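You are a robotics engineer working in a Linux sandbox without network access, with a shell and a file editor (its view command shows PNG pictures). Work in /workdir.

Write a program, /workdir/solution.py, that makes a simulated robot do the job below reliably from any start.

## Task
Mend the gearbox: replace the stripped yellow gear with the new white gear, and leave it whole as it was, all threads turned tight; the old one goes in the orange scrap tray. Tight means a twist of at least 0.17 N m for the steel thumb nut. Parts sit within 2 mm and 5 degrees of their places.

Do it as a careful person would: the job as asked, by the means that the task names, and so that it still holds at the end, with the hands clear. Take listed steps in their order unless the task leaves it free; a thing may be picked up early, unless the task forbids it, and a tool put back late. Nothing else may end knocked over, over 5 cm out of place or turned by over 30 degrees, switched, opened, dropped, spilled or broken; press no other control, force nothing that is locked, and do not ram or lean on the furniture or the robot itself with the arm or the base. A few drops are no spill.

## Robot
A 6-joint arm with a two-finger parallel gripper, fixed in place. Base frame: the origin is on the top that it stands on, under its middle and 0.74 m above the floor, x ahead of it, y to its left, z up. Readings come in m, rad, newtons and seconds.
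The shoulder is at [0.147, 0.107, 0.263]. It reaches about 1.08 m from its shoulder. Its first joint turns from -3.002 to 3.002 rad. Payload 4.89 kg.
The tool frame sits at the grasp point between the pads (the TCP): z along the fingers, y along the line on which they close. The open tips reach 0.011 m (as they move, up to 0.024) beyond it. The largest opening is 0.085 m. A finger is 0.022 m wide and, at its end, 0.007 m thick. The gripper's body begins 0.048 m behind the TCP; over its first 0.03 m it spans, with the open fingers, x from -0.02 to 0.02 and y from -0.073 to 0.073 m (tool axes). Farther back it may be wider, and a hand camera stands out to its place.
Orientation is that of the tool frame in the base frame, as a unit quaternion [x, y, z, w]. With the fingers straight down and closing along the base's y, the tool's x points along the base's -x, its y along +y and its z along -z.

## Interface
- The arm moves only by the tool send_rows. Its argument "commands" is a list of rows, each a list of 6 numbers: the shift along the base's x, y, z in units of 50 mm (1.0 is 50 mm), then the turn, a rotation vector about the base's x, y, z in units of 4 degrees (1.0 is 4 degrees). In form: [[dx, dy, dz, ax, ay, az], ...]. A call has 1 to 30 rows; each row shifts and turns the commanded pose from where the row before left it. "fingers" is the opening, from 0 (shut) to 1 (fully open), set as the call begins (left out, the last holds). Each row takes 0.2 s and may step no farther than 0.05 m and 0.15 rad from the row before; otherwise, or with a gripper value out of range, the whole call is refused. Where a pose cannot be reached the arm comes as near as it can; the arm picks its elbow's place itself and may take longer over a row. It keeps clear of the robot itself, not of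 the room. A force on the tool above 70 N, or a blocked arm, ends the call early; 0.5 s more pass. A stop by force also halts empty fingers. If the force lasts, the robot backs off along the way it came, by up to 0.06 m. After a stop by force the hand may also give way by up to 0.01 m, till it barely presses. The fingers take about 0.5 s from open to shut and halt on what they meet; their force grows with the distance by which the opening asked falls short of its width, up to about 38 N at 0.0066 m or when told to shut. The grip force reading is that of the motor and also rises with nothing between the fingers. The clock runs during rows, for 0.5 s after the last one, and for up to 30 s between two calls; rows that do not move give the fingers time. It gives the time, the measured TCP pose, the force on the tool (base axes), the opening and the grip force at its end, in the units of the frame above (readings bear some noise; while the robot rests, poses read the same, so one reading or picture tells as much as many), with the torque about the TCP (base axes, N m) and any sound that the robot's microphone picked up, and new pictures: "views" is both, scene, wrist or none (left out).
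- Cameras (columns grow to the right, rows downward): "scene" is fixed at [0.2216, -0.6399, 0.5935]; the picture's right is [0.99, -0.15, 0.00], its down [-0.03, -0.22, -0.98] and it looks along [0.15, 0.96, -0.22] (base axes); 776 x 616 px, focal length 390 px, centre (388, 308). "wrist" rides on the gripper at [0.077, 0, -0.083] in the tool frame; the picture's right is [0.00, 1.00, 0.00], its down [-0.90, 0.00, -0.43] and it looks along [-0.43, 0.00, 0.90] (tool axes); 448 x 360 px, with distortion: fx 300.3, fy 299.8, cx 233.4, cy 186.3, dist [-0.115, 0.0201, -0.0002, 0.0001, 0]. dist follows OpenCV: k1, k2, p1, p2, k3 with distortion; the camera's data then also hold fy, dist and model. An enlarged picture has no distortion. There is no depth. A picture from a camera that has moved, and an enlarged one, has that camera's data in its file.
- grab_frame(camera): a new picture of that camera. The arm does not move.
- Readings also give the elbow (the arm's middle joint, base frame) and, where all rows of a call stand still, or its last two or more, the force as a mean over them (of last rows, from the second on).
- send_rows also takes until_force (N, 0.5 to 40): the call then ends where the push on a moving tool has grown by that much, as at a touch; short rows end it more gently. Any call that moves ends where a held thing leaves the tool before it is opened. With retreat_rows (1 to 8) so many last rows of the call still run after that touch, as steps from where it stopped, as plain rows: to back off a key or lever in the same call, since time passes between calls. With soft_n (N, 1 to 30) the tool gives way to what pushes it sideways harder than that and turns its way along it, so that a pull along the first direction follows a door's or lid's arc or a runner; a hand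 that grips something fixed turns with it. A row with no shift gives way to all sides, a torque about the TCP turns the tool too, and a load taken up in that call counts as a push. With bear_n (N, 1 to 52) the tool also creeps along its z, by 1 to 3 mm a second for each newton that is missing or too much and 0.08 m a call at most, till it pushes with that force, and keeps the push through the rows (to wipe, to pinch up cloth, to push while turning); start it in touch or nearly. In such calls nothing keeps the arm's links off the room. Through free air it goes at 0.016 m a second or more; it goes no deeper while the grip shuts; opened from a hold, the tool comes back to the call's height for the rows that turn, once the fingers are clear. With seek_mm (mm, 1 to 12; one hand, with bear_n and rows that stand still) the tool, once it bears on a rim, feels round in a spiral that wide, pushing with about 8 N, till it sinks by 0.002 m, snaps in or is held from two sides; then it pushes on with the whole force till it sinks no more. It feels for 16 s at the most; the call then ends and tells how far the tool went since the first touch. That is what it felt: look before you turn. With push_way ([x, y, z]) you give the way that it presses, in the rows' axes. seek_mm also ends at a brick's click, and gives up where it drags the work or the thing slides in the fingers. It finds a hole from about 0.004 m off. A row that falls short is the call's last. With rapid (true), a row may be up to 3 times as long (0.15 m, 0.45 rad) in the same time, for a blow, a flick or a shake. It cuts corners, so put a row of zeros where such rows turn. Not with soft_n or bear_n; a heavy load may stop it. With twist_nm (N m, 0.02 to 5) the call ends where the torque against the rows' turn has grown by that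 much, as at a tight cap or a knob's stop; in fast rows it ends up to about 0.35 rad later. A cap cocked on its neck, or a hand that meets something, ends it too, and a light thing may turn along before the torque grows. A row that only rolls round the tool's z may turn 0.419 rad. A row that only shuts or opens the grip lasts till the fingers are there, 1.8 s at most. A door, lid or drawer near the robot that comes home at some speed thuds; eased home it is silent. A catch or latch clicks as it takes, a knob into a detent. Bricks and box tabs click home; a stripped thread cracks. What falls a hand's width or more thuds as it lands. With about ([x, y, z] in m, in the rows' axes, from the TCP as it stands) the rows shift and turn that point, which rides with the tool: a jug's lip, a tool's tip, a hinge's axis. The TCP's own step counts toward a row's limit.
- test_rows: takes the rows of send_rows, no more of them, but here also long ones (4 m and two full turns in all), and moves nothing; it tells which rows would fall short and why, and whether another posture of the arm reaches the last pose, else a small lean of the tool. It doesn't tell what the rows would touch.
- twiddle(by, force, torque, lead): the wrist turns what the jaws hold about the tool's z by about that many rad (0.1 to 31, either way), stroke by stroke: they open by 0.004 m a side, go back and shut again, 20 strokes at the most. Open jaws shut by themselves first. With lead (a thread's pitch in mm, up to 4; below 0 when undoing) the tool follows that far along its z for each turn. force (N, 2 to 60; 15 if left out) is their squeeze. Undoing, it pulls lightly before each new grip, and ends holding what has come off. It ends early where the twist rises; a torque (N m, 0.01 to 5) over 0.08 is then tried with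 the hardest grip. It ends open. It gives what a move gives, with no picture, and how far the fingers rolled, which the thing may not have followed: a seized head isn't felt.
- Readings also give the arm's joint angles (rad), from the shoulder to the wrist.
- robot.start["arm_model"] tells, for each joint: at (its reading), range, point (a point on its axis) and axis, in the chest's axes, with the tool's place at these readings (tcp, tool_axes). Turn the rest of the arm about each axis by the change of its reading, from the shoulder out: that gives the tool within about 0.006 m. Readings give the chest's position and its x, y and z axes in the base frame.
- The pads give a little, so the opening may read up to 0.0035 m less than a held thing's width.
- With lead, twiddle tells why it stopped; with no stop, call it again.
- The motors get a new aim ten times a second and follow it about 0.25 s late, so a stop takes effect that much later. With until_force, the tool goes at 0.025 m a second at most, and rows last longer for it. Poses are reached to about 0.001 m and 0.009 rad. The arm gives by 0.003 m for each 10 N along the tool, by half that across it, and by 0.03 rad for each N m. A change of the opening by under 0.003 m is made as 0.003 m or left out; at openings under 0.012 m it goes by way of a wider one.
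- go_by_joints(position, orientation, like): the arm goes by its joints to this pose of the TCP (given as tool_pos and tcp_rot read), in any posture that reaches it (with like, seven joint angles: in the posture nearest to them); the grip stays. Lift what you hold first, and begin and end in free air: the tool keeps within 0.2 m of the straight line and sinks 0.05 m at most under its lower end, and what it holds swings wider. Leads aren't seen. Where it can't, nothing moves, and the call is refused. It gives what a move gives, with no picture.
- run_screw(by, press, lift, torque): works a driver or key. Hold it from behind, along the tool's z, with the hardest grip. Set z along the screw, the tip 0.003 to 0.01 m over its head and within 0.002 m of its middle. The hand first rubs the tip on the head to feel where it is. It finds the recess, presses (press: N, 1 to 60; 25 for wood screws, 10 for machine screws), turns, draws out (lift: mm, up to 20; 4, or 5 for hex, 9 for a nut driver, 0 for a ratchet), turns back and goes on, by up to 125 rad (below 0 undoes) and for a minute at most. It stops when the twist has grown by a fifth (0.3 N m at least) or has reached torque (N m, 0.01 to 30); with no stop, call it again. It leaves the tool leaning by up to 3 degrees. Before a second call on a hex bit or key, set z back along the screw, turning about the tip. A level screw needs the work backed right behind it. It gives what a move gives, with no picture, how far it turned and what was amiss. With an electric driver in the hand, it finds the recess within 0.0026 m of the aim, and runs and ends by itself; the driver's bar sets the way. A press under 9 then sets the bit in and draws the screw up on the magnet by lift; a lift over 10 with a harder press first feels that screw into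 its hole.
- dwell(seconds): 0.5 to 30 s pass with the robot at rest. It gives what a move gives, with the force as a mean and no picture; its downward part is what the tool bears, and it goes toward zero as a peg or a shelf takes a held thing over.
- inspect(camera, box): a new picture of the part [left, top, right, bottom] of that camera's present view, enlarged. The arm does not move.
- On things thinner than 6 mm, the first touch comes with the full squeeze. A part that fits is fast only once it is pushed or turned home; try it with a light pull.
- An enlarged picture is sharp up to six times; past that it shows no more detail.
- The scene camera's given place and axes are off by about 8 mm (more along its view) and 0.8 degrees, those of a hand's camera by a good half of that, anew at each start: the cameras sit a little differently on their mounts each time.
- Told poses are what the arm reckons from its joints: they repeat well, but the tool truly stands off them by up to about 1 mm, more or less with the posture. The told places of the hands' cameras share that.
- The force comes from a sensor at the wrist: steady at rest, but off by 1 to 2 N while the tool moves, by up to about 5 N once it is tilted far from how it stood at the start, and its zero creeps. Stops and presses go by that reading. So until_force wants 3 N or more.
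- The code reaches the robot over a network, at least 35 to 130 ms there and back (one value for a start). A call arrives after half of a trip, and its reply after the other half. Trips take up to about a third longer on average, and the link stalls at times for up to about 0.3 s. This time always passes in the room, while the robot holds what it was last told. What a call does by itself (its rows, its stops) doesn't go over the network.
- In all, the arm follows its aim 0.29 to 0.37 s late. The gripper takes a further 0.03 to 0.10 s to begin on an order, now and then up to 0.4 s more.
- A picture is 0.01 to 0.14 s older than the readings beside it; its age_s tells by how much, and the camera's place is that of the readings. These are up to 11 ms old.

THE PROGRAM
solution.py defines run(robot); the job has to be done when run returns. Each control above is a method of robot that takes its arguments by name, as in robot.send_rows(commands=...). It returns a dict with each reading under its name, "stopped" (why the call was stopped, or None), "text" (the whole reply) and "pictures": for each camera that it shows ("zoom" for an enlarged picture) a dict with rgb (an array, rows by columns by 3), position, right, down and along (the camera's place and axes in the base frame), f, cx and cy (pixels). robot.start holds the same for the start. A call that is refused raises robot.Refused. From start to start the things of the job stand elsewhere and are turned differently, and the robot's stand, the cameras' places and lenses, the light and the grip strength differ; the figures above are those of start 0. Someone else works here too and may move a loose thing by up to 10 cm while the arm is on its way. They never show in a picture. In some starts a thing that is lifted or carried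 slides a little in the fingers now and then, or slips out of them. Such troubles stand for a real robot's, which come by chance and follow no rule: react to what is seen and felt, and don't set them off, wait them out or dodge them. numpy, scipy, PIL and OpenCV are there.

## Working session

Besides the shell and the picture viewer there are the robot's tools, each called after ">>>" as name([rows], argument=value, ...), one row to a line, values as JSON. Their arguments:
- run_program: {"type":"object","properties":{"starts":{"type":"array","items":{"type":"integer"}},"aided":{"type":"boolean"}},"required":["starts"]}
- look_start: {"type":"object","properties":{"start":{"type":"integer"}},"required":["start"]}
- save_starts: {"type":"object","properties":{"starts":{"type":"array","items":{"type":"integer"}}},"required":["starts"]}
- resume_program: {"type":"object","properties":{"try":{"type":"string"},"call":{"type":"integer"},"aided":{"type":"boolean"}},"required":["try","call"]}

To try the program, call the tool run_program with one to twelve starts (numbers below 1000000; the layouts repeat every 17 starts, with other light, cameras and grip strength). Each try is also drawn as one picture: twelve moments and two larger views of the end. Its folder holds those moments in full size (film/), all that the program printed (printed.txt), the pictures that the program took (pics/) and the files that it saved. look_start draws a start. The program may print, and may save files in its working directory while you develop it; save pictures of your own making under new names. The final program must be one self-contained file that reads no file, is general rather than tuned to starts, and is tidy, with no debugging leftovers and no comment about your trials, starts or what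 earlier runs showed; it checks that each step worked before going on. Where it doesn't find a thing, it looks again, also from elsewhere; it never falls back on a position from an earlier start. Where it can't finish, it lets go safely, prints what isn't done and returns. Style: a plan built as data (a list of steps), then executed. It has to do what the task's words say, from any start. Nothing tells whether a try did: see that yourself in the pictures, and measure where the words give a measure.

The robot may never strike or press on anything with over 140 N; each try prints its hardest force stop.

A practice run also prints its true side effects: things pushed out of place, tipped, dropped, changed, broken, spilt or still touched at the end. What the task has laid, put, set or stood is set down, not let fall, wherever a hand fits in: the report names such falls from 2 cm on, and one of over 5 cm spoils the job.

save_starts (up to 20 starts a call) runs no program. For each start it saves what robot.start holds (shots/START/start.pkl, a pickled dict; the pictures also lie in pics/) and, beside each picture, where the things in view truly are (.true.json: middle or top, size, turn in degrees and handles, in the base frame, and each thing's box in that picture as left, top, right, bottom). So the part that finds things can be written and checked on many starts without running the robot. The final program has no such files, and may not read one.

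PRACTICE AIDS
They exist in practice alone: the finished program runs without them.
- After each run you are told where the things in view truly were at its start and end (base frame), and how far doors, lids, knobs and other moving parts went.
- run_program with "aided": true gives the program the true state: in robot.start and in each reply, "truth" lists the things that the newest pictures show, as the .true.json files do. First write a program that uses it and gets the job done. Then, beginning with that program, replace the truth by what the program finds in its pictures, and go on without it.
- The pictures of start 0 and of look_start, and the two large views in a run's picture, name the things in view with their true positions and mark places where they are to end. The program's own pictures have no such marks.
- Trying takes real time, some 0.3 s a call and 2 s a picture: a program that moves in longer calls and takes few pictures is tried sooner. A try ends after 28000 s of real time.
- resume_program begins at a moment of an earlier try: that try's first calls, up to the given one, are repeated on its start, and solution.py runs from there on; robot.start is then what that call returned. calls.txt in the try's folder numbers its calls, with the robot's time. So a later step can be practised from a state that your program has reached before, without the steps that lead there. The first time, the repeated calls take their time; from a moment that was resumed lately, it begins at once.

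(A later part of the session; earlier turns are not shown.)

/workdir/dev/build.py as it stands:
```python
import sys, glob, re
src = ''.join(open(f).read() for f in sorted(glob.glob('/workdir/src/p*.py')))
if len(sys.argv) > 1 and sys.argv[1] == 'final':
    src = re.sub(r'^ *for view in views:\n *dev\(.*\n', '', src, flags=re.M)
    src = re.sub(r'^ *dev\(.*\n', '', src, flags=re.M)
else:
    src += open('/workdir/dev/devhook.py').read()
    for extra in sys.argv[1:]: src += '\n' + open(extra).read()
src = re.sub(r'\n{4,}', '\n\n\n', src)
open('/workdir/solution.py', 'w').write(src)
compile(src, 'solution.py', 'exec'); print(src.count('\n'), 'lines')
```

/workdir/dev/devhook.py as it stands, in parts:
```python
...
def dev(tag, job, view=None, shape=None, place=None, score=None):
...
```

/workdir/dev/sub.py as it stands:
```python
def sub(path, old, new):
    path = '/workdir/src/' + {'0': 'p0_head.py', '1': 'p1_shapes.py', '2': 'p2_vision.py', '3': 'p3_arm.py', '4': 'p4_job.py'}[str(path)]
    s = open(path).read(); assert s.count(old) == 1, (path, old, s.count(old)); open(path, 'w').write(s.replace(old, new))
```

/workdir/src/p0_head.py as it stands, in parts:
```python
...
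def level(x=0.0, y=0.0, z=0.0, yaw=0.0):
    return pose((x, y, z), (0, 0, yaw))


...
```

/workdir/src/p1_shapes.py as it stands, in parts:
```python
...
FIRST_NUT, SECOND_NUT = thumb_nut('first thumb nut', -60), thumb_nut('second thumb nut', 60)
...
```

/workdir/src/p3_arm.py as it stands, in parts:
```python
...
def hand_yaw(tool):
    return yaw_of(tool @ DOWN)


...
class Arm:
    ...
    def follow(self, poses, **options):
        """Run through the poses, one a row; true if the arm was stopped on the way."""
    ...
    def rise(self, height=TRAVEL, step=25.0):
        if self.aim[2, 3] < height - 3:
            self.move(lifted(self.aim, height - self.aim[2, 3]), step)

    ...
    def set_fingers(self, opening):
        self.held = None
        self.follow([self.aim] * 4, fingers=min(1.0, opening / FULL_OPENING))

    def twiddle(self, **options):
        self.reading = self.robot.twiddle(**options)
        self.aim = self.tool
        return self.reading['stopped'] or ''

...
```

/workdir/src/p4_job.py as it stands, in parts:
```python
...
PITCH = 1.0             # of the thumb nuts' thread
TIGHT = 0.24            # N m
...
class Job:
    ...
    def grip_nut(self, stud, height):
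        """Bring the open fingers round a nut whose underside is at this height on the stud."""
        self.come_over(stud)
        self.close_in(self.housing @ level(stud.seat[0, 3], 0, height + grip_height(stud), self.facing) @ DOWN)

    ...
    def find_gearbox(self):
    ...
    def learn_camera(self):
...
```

>>> run_program(starts=[10,5])

```text
start 10: the program ran to its end; ended at 390 s after 234 calls; force stops 0; side effects: none; picture: runs/015_start10/film.png
truly, at the start (base frame, m): new white gear middle [0.082, -0.68, 0.017], turned 102.0 degrees; black gear middle [0.095, -0.514, 0.059], turned -90.0 degrees; aluminium gear middle [0.095, -0.484, 0.068], turned -90.0 degrees; steel output gear middle [0.095, -0.514, 0.082], turned -90.0 degrees; blue gear cover middle [0.095, -0.495, 0.082], turned -90.0 degrees; red output disc middle [0.095, -0.514, 0.092], turned -90.0 degrees; steel thumb nut middle [0.095, -0.435, 0.093], turned -90.0 degrees; steel thumb nut middle [0.095, -0.555, 0.093], turned -90.0 degrees; gear scrap top [0.165, -0.255, 0.012], turned -90.0 degrees
truly, at the end (base frame, m): new white gear middle [0.082, -0.68, 0.017], turned 102.0 degrees; black gear middle [0.096, -0.511, 0.059], turned -91.0 degrees; aluminium gear middle [0.096, -0.481, 0.068], turned -90.0 degrees; steel output gear middle [0.096, -0.511, 0.082], turned -92.0 degrees; blue gear cover middle [0.096, -0.493, 0.082], turned -90.0 degrees; red output disc middle [0.096, -0.511, 0.092], turned -138.0 degrees; steel thumb nut middle [0.096, -0.553, 0.093], turned -114.0 degrees; stripped yellow gear middle [0.096, -0.481, 0.05], turned -90.0 degrees; gearbox housing middle [0.096, -0.493, 0.053], turned -90.0 degrees; green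 work board middle [0.075, -0.495, 0.009], turned -90.0 degrees; gearbox leaflet middle [0.366, -0.435, 0.133], turned -85.0 degrees
050
clock: 166.0
tool_pos: [0.0956, -0.433, 0.113]
tcp_rot: [0.139, 0.99, 0.002, 0.001]
force: [-0.8, 0.7, -0.8]
mean force: [-0.42, 0.68, -0.79]
moment: [-0.11, -0.1, 0.0]
gripper_width: 0.0357
finger_force: 0.0
joint angles: [-1.803, 0.216, 0.0, 2.321, 2.532, 1.569, -1.524]
elbow: [0.0459, -0.0909, 0.678]
chest position: [0.0001, -0.0002, 0.263]
chest axes: [[1.0, 0.0, 0.0], [0.0, 1.0, 0.0], [0.0, 0.0, 1.0]]
fingers rolled: 0.506
strokes: 2
stopped: the twist at the wrist rose to the torque asked for
housing [ 9.580e+01 -4.922e+02  3.000e-01] -89.97
1 -0.3:0.120 -0.8:0.110 -1.3:0.060 -1.9:0.100 -2.3:0.080 -2.8:0.040 -3.2:0.120 -4.0:0.070
housing [ 9.620e+01 -4.918e+02  3.000e-01] -90.05
-1 1.0:-0.020 1.9:-0.020 2.9:-0.020 3.9:-0.020 4.8:-0.020 5.9:-0.010 6.9:0.000 7.9:-0.010 8.8:-0.010 9.8:0.010 10.7:0.000 11.8:0.000 12.8:-0.010 14.0:-0.010 14.8:-0.020 15.8:0.000
-1 5.3:-0.010 10.0:-0.020 15.0:-0.020 20.3:-0.010 25.1:0.000 30.0:0.010 35.3:0.000 40.2:0.000
clock: 274.3
tool_pos: [0.0961, -0.5522, 0.1127]
tcp_rot: [0.949, 0.314, 0.001, -0.003]
force: [-0.7, -0.4, -1.1]
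mean force: [-0.57, 0.0, -1.1]
moment: [-0.15, -0.01, 0.02]
gripper_width: 0.0352
finger_force: 0.0
joint angles: [-1.749, 0.433, 0.0, 1.984, 2.412, 1.573, 0.754]
elbow: [0.0347, -0.1769, 0.6488]
chest position: [0.0001, -0.0002, 0.263]
chest axes: [[1.0, 0.0, 0.0], [0.0, 1.0, 0.0], [0.0, 0.0, 1.0]]
fingers rolled: 1.536
strokes: 3
stopped: the twist at the wrist rose to the torque asked for
housing [ 9.590e+01 -4.918e+02  3.000e-01] -90.03
-1 0.9:-0.010 1.8:-0.030 2.9:-0.100 3.9:0.000 4.8:-0.070 6.1:0.000 7.1:-0.080 8.0:0.010 8.9:0.000 10.0:-0.080 11.0:-0.010 12.1:0.020 12.9:-0.020 14.1:-0.070 15.0:-0.050 16.0:-0.040
-1 5.2:0.050 10.0:0.050 15.1:0.020 20.3:0.040 25.2:0.060 30.1:0.060 34.9:0.030 40.2:0.040
clock: 347.0
tool_pos: [0.0958, -0.5527, 0.1123]
tcp_rot: [0.408, 0.913, 0.001, 0.0]
force: [-0.6, 0.7, -0.3]
mean force: [-0.56, 0.73, -0.45]
moment: [-0.08, -0.07, 0.02]
gripper_width: 0.0357
finger_force: 0.0
joint angles: [-1.751, 0.433, 0.0, 1.986, 2.417, 1.569, -0.909]
elbow: [0.035, -0.1769, 0.6491]
chest position: [0.0001, -0.0002, 0.263]
chest axes: [[1.0, 0.0, 0.0], [0.0, 1.0, 0.0], [0.0, 0.0, 1.0]]
fingers rolled: 0.873
strokes: 2
stopped: the twist at the wrist rose to the torque asked for
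housing [ 9.590e+01 -4.921e+02  3.000e-01] -89.97
1 -0.2:0.040 -1.1:0.100 -1.6:0.080 -1.8:-0.030 -2.6:0.100 -3.1:0.080 -3.3:0.040 -3.8:0.090
housing [ 9.600e+01 -4.926e+02  3.000e-01] -89.94

start 5: the program ran to its end; ended at 410 s after 235 calls; force stops 0; side effects: none; picture: runs/015_start5/film.png
truly, at the start (base frame, m): new white gear middle [0.702, 0.045, 0.017], turned 111.0 degrees; black gear middle [0.564, 0.095, 0.059], turned 0.0 degrees; aluminium gear middle [0.534, 0.095, 0.068], turned 0.0 degrees; steel output gear middle [0.564, 0.095, 0.082], turned 0.0 degrees; blue gear cover middle [0.545, 0.095, 0.082], turned 0.0 degrees; red output disc middle [0.564, 0.095, 0.092], turned 0.0 degrees; steel thumb nut middle [0.485, 0.095, 0.093], turned 0.0 degrees; steel thumb nut middle [0.605, 0.095, 0.093], turned 0.0 degrees; stripped yellow gear middle [0.534, 0.095, 0.05], turned 0.0 degrees; gear scrap top [0.305, 0.165, 0.012], turned 0.0 degrees; gearbox leaflet middle [0.47, 0.388, 0.133], turned -1.0 degrees; orange scrap tray middle [0.305, 0.165, 0.021], turned 0.0 degrees; teal t-shirt middle [0.071, 0.305, 0.039], its own corners (two of the hem, then the upper outer ends) [[0.152, 0.3, 0.006], [0.076, 0.282, 0.005], [0.055, 0.403, 0.005], [0.132, 0.232, 0.007]], the middle of its top edge [-0.021, 0.358, 0.006], 17% lying open; white basket middle [0.08, 0.315, 0.04], turned 90.0 degrees; gearbox housing middle [0.545, 0.095, 0.053], turned 0.0 degrees; green work board middle [0.545, 0.075, 0.009], turned 0.0 degrees
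truly, at the end (base frame, m): new white gear middle [0.702, 0.044, 0.017], turned 111.0 degrees; black gear middle [0.562, 0.094, 0.059], turned -1.0 degrees; aluminium gear middle [0.533, 0.094, 0.068], turned 0.0 degrees; steel output gear middle [0.562, 0.094, 0.082], turned -4.0 degrees; blue gear cover middle [0.544, 0.094, 0.082], turned 0.0 degrees; red output disc middle [0.562, 0.094, 0.092], turned 29.0 degrees; steel thumb nut middle [0.484, 0.094, 0.093], turned -27.0 degrees; steel thumb nut middle [0.604, 0.094, 0.093], turned -23.0 degrees; stripped yellow gear middle [0.533, 0.094, 0.05], turned 0.0 degrees; gear scrap top [0.305, 0.164, 0.012], turned 0.0 degrees; gearbox housing middle [0.544, 0.094, 0.053], turned 0.0 degrees; green work board middle [0.545, 0.074, 0.009], turned 0.0 degrees; gearbox leaflet middle [0.47, 0.388, 0.133], turned -1.0 degrees; orange scrap tray middle [0.305, 0.164, 0.021], turned 0.0 degrees
0.0:0.010 24.8:0.010 29.9:0.020 35.0:0.000 39.9:0.010
clock: 182.5
tool_pos: [0.4833, 0.0939, 0.1118]
tcp_rot: [-0.14, 0.99, 0.0, -0.003]
force: [0.2, 0.5, -0.4]
mean force: [0.11, 0.33, -0.5]
moment: [-0.08, 0.02, 0.01]
gripper_width: 0.0353
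finger_force: 0.1
joint angles: [-0.094, 0.22, 0.0, 2.321, 2.536, 1.573, -0.377]
elbow: [0.153, -0.002, 0.678]
chest position: [0.0, 0.0, 0.2631]
chest axes: [[1.0, 0.0, 0.0], [0.0, 1.0, 0.0], [0.0, 0.0, 1.0]]
fingers rolled: 3.683
strokes: 4
stopped: the twist at the wrist rose to the torque asked for
housing [5.426e+02 9.330e+01 3.000e-01] 0.39
1 -0.2:0.120 -1.0:0.200 -1.1:0.070 -1.8:0.100 -2.3:0.180 -3.0:0.100 -3.2:0.060 -3.9:0.110
housing [5.425e+02 9.340e+01 3.000e-01] 0.36
-1 1.0:-0.010 2.1:-0.040 3.0:-0.040 3.9:-0.030 4.9:-0.020 5.9:-0.030 6.9:-0.020 7.7:-0.010 8.7:-0.010 9.9:-0.020 10.8:-0.020 12.1:-0.030 13.0:-0.010 14.0:-0.010 15.1:0.010 16.0:0.000
-1 5.0:-0.010 10.0:-0.010 15.0:-0.010 19.9:-0.010 24.9:-0.020 29.9:-0.020 35.0:-0.040 39.9:-0.010
clock: 287.9
tool_pos: [0.6033, 0.0938, 0.1134]
tcp_rot: [0.602, 0.799, 0.002, 0.0]
force: [2.7, 0.6, 0.6]
mean force: [2.8, 0.66, 0.56]
moment: [-0.08, -0.01, -0.01]
gripper_width: 0.0356
finger_force: 0.1
joint angles: [-0.077, 0.426, 0.0, 1.997, 2.424, 1.567, 1.215]
elbow: [0.236, -0.006, 0.6499]
chest position: [0.0, 0.0, 0.2631]
chest axes: [[1.0, 0.0, 0.0], [0.0, 1.0, 0.0], [0.0, 0.0, 1.0]]
fingers rolled: 2.042
strokes: 3
stopped: the twist at the wrist rose to the torque asked for
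housing [5.43e+02 9.32e+01 3.00e-01] 0.29
-1 0.3:-0.180 1.6:-0.170 2.3:-0.180 3.4:-0.100 4.4:-0.140 5.3:-0.180 6.4:-0.250 7.3:-0.220 8.4:-0.100 9.3:-0.220 10.2:-0.210 11.4:-0.160 12.5:-0.230 13.4:-0.090 14.5:-0.070 15.3:-0.140
-1 5.1:-0.030 10.5:0.020 15.2:0.020 20.5:0.040 25.5:0.060 30.3:0.010 35.3:0.040 40.2:0.050
clock: 369.9
tool_pos: [0.6035, 0.0943, 0.1185]
tcp_rot: [-0.36, 0.933, 0.002, 0.006]
force: [0.9, 0.4, -0.1]
mean force: [0.67, 0.61, -0.14]
moment: [-0.05, 0.13, -0.01]
gripper_width: 0.0832
finger_force: 0.1
joint angles: [-0.079, 0.415, 0.0, 1.997, 2.419, 1.562, -0.815]
elbow: [0.231, -0.0062, 0.6519]
chest position: [0.0, 0.0, 0.2631]
chest axes: [[1.0, 0.0, 0.0], [0.0, 1.0, 0.0], [0.0, 0.0, 1.0]]
fingers rolled: 1.222
strokes: 2
stopped: the twist at the wrist rose to the torque asked for
housing [5.438e+02 9.340e+01 3.000e-01] 0.24
1 -0.5:0.140 -0.8:0.050 -1.6:0.170 -2.1:0.050 -2.4:0.070 -3.2:0.160 -3.4:0.120 -3.9:0.190
housing [5.438e+02 9.330e+01 3.000e-01] 0.26
```

```bash
cd /workdir; for s in 10 5; do grep -E "^(-1|1|housing|fingers|strokes|stopped)" runs/015_start$s/printed.txt | head -16; echo; done
```

```text
housing [ 9.540e+01 -4.948e+02  3.000e-01] -89.97
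-1 0.9:-0.020 1.9:-0.020 2.8:-0.010 3.8:-0.020 4.9:0.020 5.7:-0.020 6.7:0.000 7.8:0.010 8.7:-0.030 9.7:-0.020 10.8:-0.010 11.7:0.010 12.7:-0.020 13.7:0.020 14.8:-0.010 15.8:0.000
-1 4.9:0.000 10.0:-0.020 15.2:0.000 20.3:-0.010 25.1:0.000 30.1:0.000 35.1:-0.010 39.9:0.000
fingers rolled: 1.414
strokes: 3
stopped: the twist at the wrist rose to the torque asked for
housing [ 9.560e+01 -4.941e+02  3.000e-01] -90.07
-1 0.7:-0.200 1.8:-0.160 2.9:-0.190 3.7:-0.230 4.9:-0.220 5.8:-0.150 6.6:-0.170 7.7:-0.210 8.7:-0.310 9.7:-0.260 10.7:-0.200 11.8:-0.250 12.7:-0.210 13.6:-0.210 14.8:-0.260 15.8:-0.220
-1 4.9:0.000 10.0:0.010 14.9:0.030 20.1:0.040 25.0:0.050 29.9:0.030 35.2:0.060 40.1:0.050
fingers rolled: 0.506
strokes: 2
stopped: the twist at the wrist rose to the torque asked for
housing [ 9.580e+01 -4.922e+02  3.000e-01] -89.97
1 -0.3:0.120 -0.8:0.110 -1.3:0.060 -1.9:0.100 -2.3:0.080 -2.8:0.040 -3.2:0.120 -4.0:0.070
housing [ 9.620e+01 -4.918e+02  3.000e-01] -90.05
-1 1.0:-0.020 1.9:-0.020 2.9:-0.020 3.9:-0.020 4.8:-0.020 5.9:-0.010 6.9:0.000 7.9:-0.010 8.8:-0.010 9.8:0.010 10.7:0.000 11.8:0.000 12.8:-0.010 14.0:-0.010 14.8:-0.020 15.8:0.000

housing [5.453e+02 9.410e+01 3.000e-01] -0.03
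-1 1.0:-0.020 2.1:-0.020 3.1:-0.020 4.0:-0.040 5.0:-0.020 6.1:0.000 7.0:-0.010 8.0:0.000 9.1:-0.010 10.2:-0.020 11.0:-0.040 12.0:-0.020 13.0:-0.020 14.0:-0.020 15.0:-0.010 16.0:-0.040
-1 4.9:0.010 10.0:0.000 15.1:-0.020 19.9:-0.010 25.1:0.010 30.1:0.010 34.8:-0.020 39.8:0.010
fingers rolled: 1.414
strokes: 4
stopped: the twist at the wrist rose to the torque asked for
housing [5.441e+02 9.370e+01 3.000e-01] 0.23
-1 0.8:-0.100 1.6:-0.110 2.5:-0.140 3.6:-0.160 4.6:-0.110 5.6:-0.100 6.5:-0.060 7.6:-0.060 8.7:-0.060 9.8:-0.070 10.8:-0.030 11.7:-0.070 12.6:-0.060 13.9:-0.040 14.8:-0.040 15.9:-0.070
-1 5.1:0.000 9.8:0.010 15.0:0.000 20.0:0.010 24.8:0.010 29.9:0.020 35.0:0.000 39.9:0.010
fingers rolled: 3.683
strokes: 4
stopped: the twist at the wrist rose to the torque asked for
housing [5.426e+02 9.330e+01 3.000e-01] 0.39
1 -0.2:0.120 -1.0:0.200 -1.1:0.070 -1.8:0.100 -2.3:0.180 -3.0:0.100 -3.2:0.060 -3.9:0.110
housing [5.425e+02 9.340e+01 3.000e-01] 0.36
-1 1.0:-0.010 2.1:-0.040 3.0:-0.040 3.9:-0.030 4.9:-0.020 5.9:-0.030 6.9:-0.020 7.7:-0.010 8.7:-0.010 9.9:-0.020 10.8:-0.020 12.1:-0.030 13.0:-0.010 14.0:-0.010 15.1:0.010 16.0:0.000
```

```bash
cd /workdir; cat > dev/x_torque.py <<'EOF'
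def run(robot):
    job = Job(robot); arm = job.arm
    job.find_gearbox(); job.learn_camera()
    nut = FIRST_NUT
    def state(tag):
        r = arm.reading
        t = robot.grab_frame(camera='wrist')['truth']; p = (job.housing @ nut.seat)[:2, 3] / 1000
        n = [x for x in t if 'nut' in x['name'] and np.linalg.norm(np.array(x['centre'][:2]) - p) < 0.02]
        h = [x for x in t if 'cover' in x['name']]
        print('@', tag, 'hand %.1f' % np.degrees(hand_yaw(arm.tool)), 'nut', n and n[0]['yaw'], 'cover', h and h[0]['yaw'], 'Mz', r['moment'][2], 'ff', r['finger_force'], 'Fz', r['force'][2], (r['stopped'] or '')[:60],
              ' '.join(x for x in r['text'].split('\n') if any(k in x for k in ('rolled', 'strokes', 'sound', 'heard'))))
    def regrip():
        arm.set_fingers(38); arm.rise(); job.grip_nut(nut, 86); arm.set_fingers(0); arm.set_fingers(0)
    regrip(); state('start')
    arm.follow([arm.aim @ level(yaw=-np.radians(3 * k)) for k in range(1, 11)]); state('undone')
    for T in (0.04, 0.08, 0.12, 0.16, 0.2, 0.25, 0.3, 0.4):
        regrip()
        arm.follow([arm.aim @ level(yaw=np.radians(1.5 * k)) for k in range(1, 31)], twist_nm=T); state('T=%.2f' % T)
    for T in (0.17, 0.2, 0.24, 0.3, 0.4, 0.24):
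        regrip()
        arm.twiddle(by=-2, force=60, lead=-PITCH); state('undo')
        regrip()
        arm.twiddle(by=8, force=20, lead=PITCH, torque=T); state('twiddle %.2f' % T)
EOF
python dev/build.py dev/x_torque.py
```

```text
1216 lines
```

>>> run_program(starts=[10,5,0], aided=true)

```text
start 10: the program ran to its end; ended at 636 s after 266 calls; force stops 0; side effects: none; picture: runs/016_start10/film.png
truly, at the start (base frame, m): new white gear middle [0.082, -0.68, 0.017], turned 102.0 degrees; black gear middle [0.095, -0.514, 0.059], turned -90.0 degrees; aluminium gear middle [0.095, -0.484, 0.068], turned -90.0 degrees; steel output gear middle [0.095, -0.514, 0.082], turned -90.0 degrees; blue gear cover middle [0.095, -0.495, 0.082], turned -90.0 degrees; red output disc middle [0.095, -0.514, 0.092], turned -90.0 degrees; steel thumb nut middle [0.095, -0.435, 0.093], turned -90.0 degrees; steel thumb nut middle [0.095, -0.555, 0.093], turned -90.0 degrees; gear scrap top [0.165, -0.255, 0.012], turned -90.0 degrees
truly, at the end (base frame, m): new white gear middle [0.082, -0.68, 0.017], turned 102.0 degrees; black gear middle [0.096, -0.501, 0.059], turned -91.0 degrees; aluminium gear middle [0.097, -0.471, 0.068], turned -91.0 degrees; steel output gear middle [0.096, -0.501, 0.082], turned -91.0 degrees; blue gear cover middle [0.097, -0.482, 0.082], turned -91.0 degrees; red output disc middle [0.096, -0.5, 0.092], turned -91.0 degrees; steel thumb nut middle [0.097, -0.422, 0.093], turned -115.0 degrees; steel thumb nut middle [0.096, -0.542, 0.093], turned -91.0 degrees; stripped yellow gear middle [0.097, -0.471, 0.05], turned -91.0 degrees; gearbox housing middle [0.097, -0.482, 0.053], turned -91.0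 degrees; green work board middle [0.075, -0.495, 0.009], turned -90.0 degrees; orange scrap tray middle [0.165, -0.255, 0.021], turned -90.0 degrees; gearbox leaflet middle [0.366, -0.435, 0.133], turned -85.0 degrees
 hand -106.8 nut -77.0 cover -90.0 Mz -0.03 ff 38.0 Fz -0.3 stopped in row 13: the torque grew by the amount asked; the  
@ T=0.08 hand -106.7 nut -94.0 cover -90.0 Mz 0.02 ff 38.0 Fz 0.0 stopped in row 12: the torque grew by the amount asked; the  
@ T=0.12 hand -93.3 nut -97.0 cover -90.0 Mz -0.06 ff 37.4 Fz -0.3 stopped in row 3: the torque grew by the amount asked; the c 
@ T=0.16 hand -93.5 nut -100.0 cover -90.0 Mz -0.07 ff 38.0 Fz -1.1 stopped in row 4: the torque grew by the amount asked; the c 
@ T=0.20 hand -93.1 nut -103.0 cover -90.0 Mz -0.16 ff 37.7 Fz -0.7 stopped in row 3: the torque grew by the amount asked; the c 
@ T=0.25 hand -100.0 nut -107.0 cover -90.0 Mz -0.13 ff 38.2 Fz -0.1 stopped in row 8: the torque grew by the amount asked; the c 
@ T=0.30 hand -134.7 nut -113.0 cover -90.0 Mz 0.18 ff 38.0 Fz -0.3  
@ T=0.40 hand -134.8 nut -116.0 cover -90.0 Mz 0.25 ff 37.4 Fz -0.1  
@ undo hand 23.9 nut -22.0 cover -90.0 Mz 0.02 ff 0.0 Fz -0.1  fingers rolled: -2.007 strokes: 3
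@ twiddle 0.17 hand 179.9 nut -105.0 cover -90.0 Mz 0.01 ff 0.1 Fz -0.6 the twist at the wrist rose to the torque asked for fingers rolled: 1.431 strokes: 3
@ undo hand 23.7 nut 11.0 cover -90.0 Mz 0.01 ff 0.1 Fz -0.4  fingers rolled: -2.007 strokes: 3
@ twiddle 0.20 hand -153.3 nut -108.0 cover -90.0 Mz 0.03 ff 0.0 Fz 0.3 the twist at the wrist rose to the torque asked for fingers rolled: 1.868 strokes: 3
@ undo hand 23.7 nut 7.0 cover -90.0 Mz 0.03 ff 0.2 Fz 0.0  fingers rolled: -2.007 strokes: 3
@ twiddle 0.24 hand -160.3 nut -107.0 cover -90.0 Mz 0.02 ff 0.0 Fz -0.3 the twist at the wrist rose to the torque asked for fingers rolled: 1.868 strokes: 3
@ undo hand 24.1 nut 7.0 cover -90.0 Mz 0.02 ff 0.0 Fz 0.1  fingers rolled: -2.007 strokes: 2
@ twiddle 0.30 hand 177.4 nut -110.0 cover -91.0 Mz 0.02 ff 0.1 Fz -0.4 the twist at the wrist rose to the torque asked for fingers rolled: 1.868 strokes: 4
@ undo hand 24.0 nut -4.0 cover -91.0 Mz 0.02 ff 0.0 Fz -0.3  fingers rolled: -2.007 strokes: 3
@ twiddle 0.40 hand 124.5 nut -115.0 cover -91.0 Mz 0.03 ff 0.0 Fz -0.3 it turns too hard, or the strokes slip, at about 0.33 N m fingers rolled: 2.094 strokes: 3 stopped: it turns too hard, or the strokes slip, at about 0.33 N m
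@ undo hand 23.9 nut -19.0 cover -91.0 Mz 0.02 ff 0.1 Fz -0.4  fingers rolled: -2.007 strokes: 3
@ twiddle 0.24 hand 169.7 nut -115.0 cover -91.0 Mz 0.01 ff 0.1 Fz -0.2 the twist at the wrist rose to the torque asked for fingers rolled: 1.431 strokes: 3

start 5: the program ran to its end; ended at 613 s after 267 calls; force stops 0; side effects: none; picture: runs/016_start5/film.png
truly, at the start (base frame, m): new white gear middle [0.702, 0.045, 0.017], turned 111.0 degrees; black gear middle [0.564, 0.095, 0.059], turned 0.0 degrees; aluminium gear middle [0.534, 0.095, 0.068], turned 0.0 degrees; steel output gear middle [0.564, 0.095, 0.082], turned 0.0 degrees; blue gear cover middle [0.545, 0.095, 0.082], turned 0.0 degrees; red output disc middle [0.564, 0.095, 0.092], turned 0.0 degrees; steel thumb nut middle [0.485, 0.095, 0.093], turned 0.0 degrees; steel thumb nut middle [0.605, 0.095, 0.093], turned 0.0 degrees; stripped yellow gear middle [0.534, 0.095, 0.05], turned 0.0 degrees; gear scrap top [0.305, 0.165, 0.012], turned 0.0 degrees; gearbox leaflet middle [0.47, 0.388, 0.133], turned -1.0 degrees; orange scrap tray middle [0.305, 0.165, 0.021], turned 0.0 degrees; teal t-shirt middle [0.071, 0.305, 0.039], its own corners (two of the hem, then the upper outer ends) [[0.152, 0.3, 0.006], [0.076, 0.282, 0.005], [0.055, 0.403, 0.005], [0.132, 0.232, 0.007]], the middle of its top edge [-0.021, 0.358, 0.006], 17% lying open; white basket middle [0.08, 0.315, 0.04], turned 90.0 degrees; gearbox housing middle [0.545, 0.095, 0.053], turned 0.0 degrees; green work board middle [0.545, 0.075, 0.009], turned 0.0 degrees
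truly, at the end (base frame, m): new white gear middle [0.702, 0.044, 0.017], turned 111.0 degrees; black gear middle [0.551, 0.092, 0.059], turned 2.0 degrees; aluminium gear middle [0.521, 0.09, 0.068], turned 2.0 degrees; steel output gear middle [0.551, 0.092, 0.082], turned 2.0 degrees; blue gear cover middle [0.532, 0.091, 0.082], turned 2.0 degrees; red output disc middle [0.551, 0.092, 0.092], turned 2.0 degrees; steel thumb nut middle [0.472, 0.089, 0.093], turned -22.0 degrees; steel thumb nut middle [0.592, 0.093, 0.093], turned 2.0 degrees; stripped yellow gear middle [0.521, 0.09, 0.05], turned 2.0 degrees; gear scrap top [0.305, 0.164, 0.012], turned 0.0 degrees; gearbox housing middle [0.532, 0.091, 0.053], turned 2.0 degrees; green work board middle [0.545, 0.074, 0.009], turned 0.0 degrees; orange scrap tray middle [0.305, 0.164, 0.021], turned 0.0 degrees; gearbox leaflet middle [0.47, 0.388, 0.133], turned -1.0 degrees
hand 30.4 nut 30.0 cover 0.0 Mz -0.03 ff 35.4 Fz 0.3  
@ T=0.04 hand -10.1 nut 20.0 cover 0.0 Mz -0.01 ff 35.8 Fz 0.2 stopped in row 8: the torque grew by the amount asked; the c 
@ T=0.08 hand -22.4 nut -3.0 cover 0.0 Mz -0.06 ff 35.6 Fz 0.7 stopped in row 16: the torque grew by the amount asked; the  
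@ T=0.12 hand -2.6 nut -6.0 cover 0.0 Mz -0.09 ff 35.0 Fz 0.8 stopped in row 3: the torque grew by the amount asked; the c 
@ T=0.16 hand -4.1 nut -9.0 cover 0.0 Mz -0.12 ff 35.2 Fz -0.2 stopped in row 4: the torque grew by the amount asked; the c 
@ T=0.20 hand -4.4 nut -13.0 cover 0.0 Mz -0.11 ff 36.0 Fz 0.1 stopped in row 4: the torque grew by the amount asked; the c 
@ T=0.25 hand -11.7 nut -17.0 cover 0.0 Mz -0.24 ff 35.9 Fz 0.3 stopped in row 10: the torque grew by the amount asked; the  
@ T=0.30 hand -44.0 nut -22.0 cover 0.0 Mz 0.2 ff 36.0 Fz -1.0  
@ T=0.40 hand -44.3 nut -25.0 cover 0.0 Mz 0.23 ff 35.5 Fz -0.1  
@ undo hand 114.7 nut 68.0 cover 0.0 Mz -0.01 ff 0.1 Fz -0.6  fingers rolled: -2.007 strokes: 3
@ twiddle 0.17 hand -87.9 nut -12.0 cover 1.0 Mz 0.02 ff 0.0 Fz 0.1 the twist at the wrist rose to the torque asked for fingers rolled: 1.414 strokes: 3
@ undo hand 115.5 nut 102.0 cover 1.0 Mz -0.02 ff 0.0 Fz 0.1  fingers rolled: -2.007 strokes: 2
@ twiddle 0.20 hand -69.4 nut -14.0 cover 1.0 Mz 0.0 ff 0.0 Fz 0.0 the twist at the wrist rose to the torque asked for fingers rolled: 1.868 strokes: 3
@ undo hand 115.2 nut 102.0 cover 1.0 Mz 0.01 ff 0.1 Fz -0.5  fingers rolled: -2.007 strokes: 3
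@ twiddle 0.24 hand -65.9 nut -19.0 cover 1.0 Mz 0.01 ff 0.0 Fz -0.3 the twist at the wrist rose to the torque asked for fingers rolled: 1.85 strokes: 3
@ undo hand 115.5 nut 87.0 cover 1.0 Mz 0.0 ff 0.1 Fz -0.3  fingers rolled: -2.007 strokes: 3
@ twiddle 0.30 hand -62.0 nut -18.0 cover 2.0 Mz 0.0 ff 0.1 Fz -0.3 the twist at the wrist rose to the torque asked for fingers rolled: 2.025 strokes: 3
@ undo hand 116.6 nut 88.0 cover 2.0 Mz -0.02 ff 0.0 Fz 0.0  fingers rolled: -2.007 strokes: 3
@ twiddle 0.40 hand -137.2 nut -24.0 cover 2.0 Mz 0.01 ff 0.1 Fz -1.0 it turns too hard, or the strokes slip, at about 0.33 N m fingers rolled: 2.094 strokes: 3 stopped: it turns too hard, or the strokes slip, at about 0.33 N m
@ undo hand 116.4 nut 69.0 cover 2.0 Mz 0.0 ff 0.1 Fz 0.2  fingers rolled: -2.007 strokes: 3
@ twiddle 0.24 hand -101.3 nut -22.0 cover 2.0 Mz -0.01 ff 0.1 Fz 0.1 the twist at the wrist rose to the torque asked for fingers rolled: 1.414 strokes: 3

start 0: the program ran to its end; ended at 614 s after 267 calls; force stops 0; side effects: none; picture: runs/016_start0/film.png
truly, at the start (base frame, m): new white gear middle [0.695, 0.044, 0.017], turned 160.0 degrees; black gear middle [0.564, 0.095, 0.059], turned 0.0 degrees; aluminium gear middle [0.534, 0.095, 0.068], turned 0.0 degrees; steel output gear middle [0.564, 0.095, 0.082], turned 0.0 degrees; blue gear cover middle [0.545, 0.095, 0.082], turned 0.0 degrees; red output disc middle [0.564, 0.095, 0.092], turned 0.0 degrees; steel thumb nut middle [0.485, 0.095, 0.093], turned 0.0 degrees; steel thumb nut middle [0.605, 0.095, 0.093], turned 0.0 degrees; stripped yellow gear middle [0.534, 0.095, 0.05], turned 0.0 degrees; gear scrap top [0.305, 0.165, 0.012], turned 0.0 degrees; gearbox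 housing middle [0.545, 0.095, 0.053], turned 0.0 degrees; green work board middle [0.545, 0.075, 0.009], turned 0.0 degrees
truly, at the end (base frame, m): new white gear middle [0.695, 0.044, 0.017], turned 160.0 degrees; black gear middle [0.552, 0.102, 0.059], turned -5.0 degrees; aluminium gear middle [0.522, 0.104, 0.068], turned -4.0 degrees; steel output gear middle [0.552, 0.102, 0.082], turned -5.0 degrees; blue gear cover middle [0.533, 0.103, 0.082], turned -5.0 degrees; red output disc middle [0.552, 0.102, 0.091], turned -5.0 degrees; steel thumb nut middle [0.473, 0.108, 0.093], turned -25.0 degrees; steel thumb nut middle [0.593, 0.098, 0.093], turned -5.0 degrees; stripped yellow gear middle [0.522, 0.104, 0.05], turned -4.0 degrees; gear scrap top [0.305, 0.165, 0.012], turned 0.0 degrees; gearbox housing middle [0.533, 0.103, 0.053], turned -5.0 degrees; green work board middle [0.545, 0.075, 0.009], turned 0.0 degrees; orange scrap tray middle [0.305, 0.165, 0.021], turned 0.0 degrees; gearbox leaflet middle [0.536, 0.359, 0.133], turned 0.0 degrees
.0 cover 0.0 Mz -0.03 ff 37.5 Fz 0.3 stopped in row 12: the torque grew by the amount asked; the  
@ T=0.08 hand -15.6 nut -1.0 cover -1.0 Mz -0.06 ff 37.9 Fz -0.6 stopped in row 12: the torque grew by the amount asked; the  
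@ T=0.12 hand -6.2 nut -7.0 cover -1.0 Mz -0.07 ff 37.5 Fz -0.6 stopped in row 5: the torque grew by the amount asked; the c 
@ T=0.16 hand -5.3 nut -11.0 cover -1.0 Mz -0.05 ff 37.8 Fz 0.4 stopped in row 4: the torque grew by the amount asked; the c 
@ T=0.20 hand -4.5 nut -14.0 cover -1.0 Mz 0.0 ff 38.0 Fz -0.2 stopped in row 3: the torque grew by the amount asked; the c 
@ T=0.25 hand -11.6 nut -18.0 cover -2.0 Mz -0.17 ff 38.1 Fz -0.6 stopped in row 8: the torque grew by the amount asked; the c 
@ T=0.30 hand -16.8 nut -22.0 cover -2.0 Mz -0.2 ff 37.5 Fz 0.3 stopped in row 11: the torque grew by the amount asked; the  
@ T=0.40 hand -46.5 nut -26.0 cover -2.0 Mz 0.21 ff 38.0 Fz 0.9  
@ undo hand 112.2 nut 80.0 cover -2.0 Mz 0.0 ff 0.1 Fz 0.4  fingers rolled: -2.007 strokes: 3
@ twiddle 0.17 hand -100.7 nut -25.0 cover -3.0 Mz -0.01 ff 0.1 Fz -0.9 the twist at the wrist rose to the torque asked for fingers rolled: 1.396 strokes: 3
@ undo hand 111.5 nut 83.0 cover -3.0 Mz 0.01 ff 0.2 Fz -0.7  fingers rolled: -2.007 strokes: 3
@ twiddle 0.20 hand -53.9 nut -17.0 cover -3.0 Mz -0.02 ff 0.0 Fz -0.1 the twist at the wrist rose to the torque asked for fingers rolled: 1.78 strokes: 3
@ undo hand 111.3 nut 98.0 cover -4.0 Mz -0.01 ff 0.1 Fz -0.4  fingers rolled: -2.007 strokes: 2
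@ twiddle 0.24 hand -76.0 nut -22.0 cover -4.0 Mz -0.01 ff 0.1 Fz 0.7 the twist at the wrist rose to the torque asked for fingers rolled: 1.78 strokes: 3
@ undo hand 110.6 nut 93.0 cover -4.0 Mz 0.0 ff 0.0 Fz 0.0  fingers rolled: -2.007 strokes: 3
@ twiddle 0.30 hand -34.2 nut -29.0 cover -4.0 Mz -0.01 ff 0.0 Fz 0.0 the twist at the wrist rose to the torque asked for fingers rolled: 1.972 strokes: 4
@ undo hand 109.4 nut 66.0 cover -4.0 Mz 0.0 ff 0.0 Fz 0.9  fingers rolled: -2.007 strokes: 3
@ twiddle 0.40 hand -139.7 nut -31.0 cover -4.0 Mz -0.01 ff 0.1 Fz 0.1 it turns too hard, or the strokes slip, at about 0.34 N m fingers rolled: 1.92 strokes: 3 stopped: it turns too hard, or the strokes slip, at about 0.34 N m
@ undo hand 109.6 nut 64.0 cover -4.0 Mz -0.01 ff 0.0 Fz 0.0  fingers rolled: -2.007 strokes: 3
@ twiddle 0.24 hand -101.7 nut -25.0 cover -5.0 Mz -0.01 ff 0.0 Fz -0.2 the twist at the wrist rose to the torque asked for fingers rolled: 1.396 strokes: 3
```

```bash
cd /workdir; PYTHONPATH=dev python - <<'EOF'
from sub import sub
sub(4,'''        for _ in range(6):
            reason = self.arm.twiddle(by=15, force=20, lead=PITCH, torque=TIGHT)
            dev('do up', self)
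            if 'twist' in reason:
                return
            height = max(height - PITCH * 15 / (2 * np.pi), part.seat[2, 3])
''','''        for _ in range(8):
            reason = self.arm.twiddle(by=15, force=20, lead=PITCH, torque=TIGHT)
            rolled = float(self.arm.reading['fingers rolled'])
            dev('do up', self)
            if 'twist' in reason and rolled < 1.5:
                return
            height = max(height - PITCH * rolled / (2 * np.pi), part.seat[2, 3])
''')
sub(4,'''until it is tight."""''','''till a fresh grip finds it tight."""''')
EOF
python dev/build.py
```

```text
1193 lines
```

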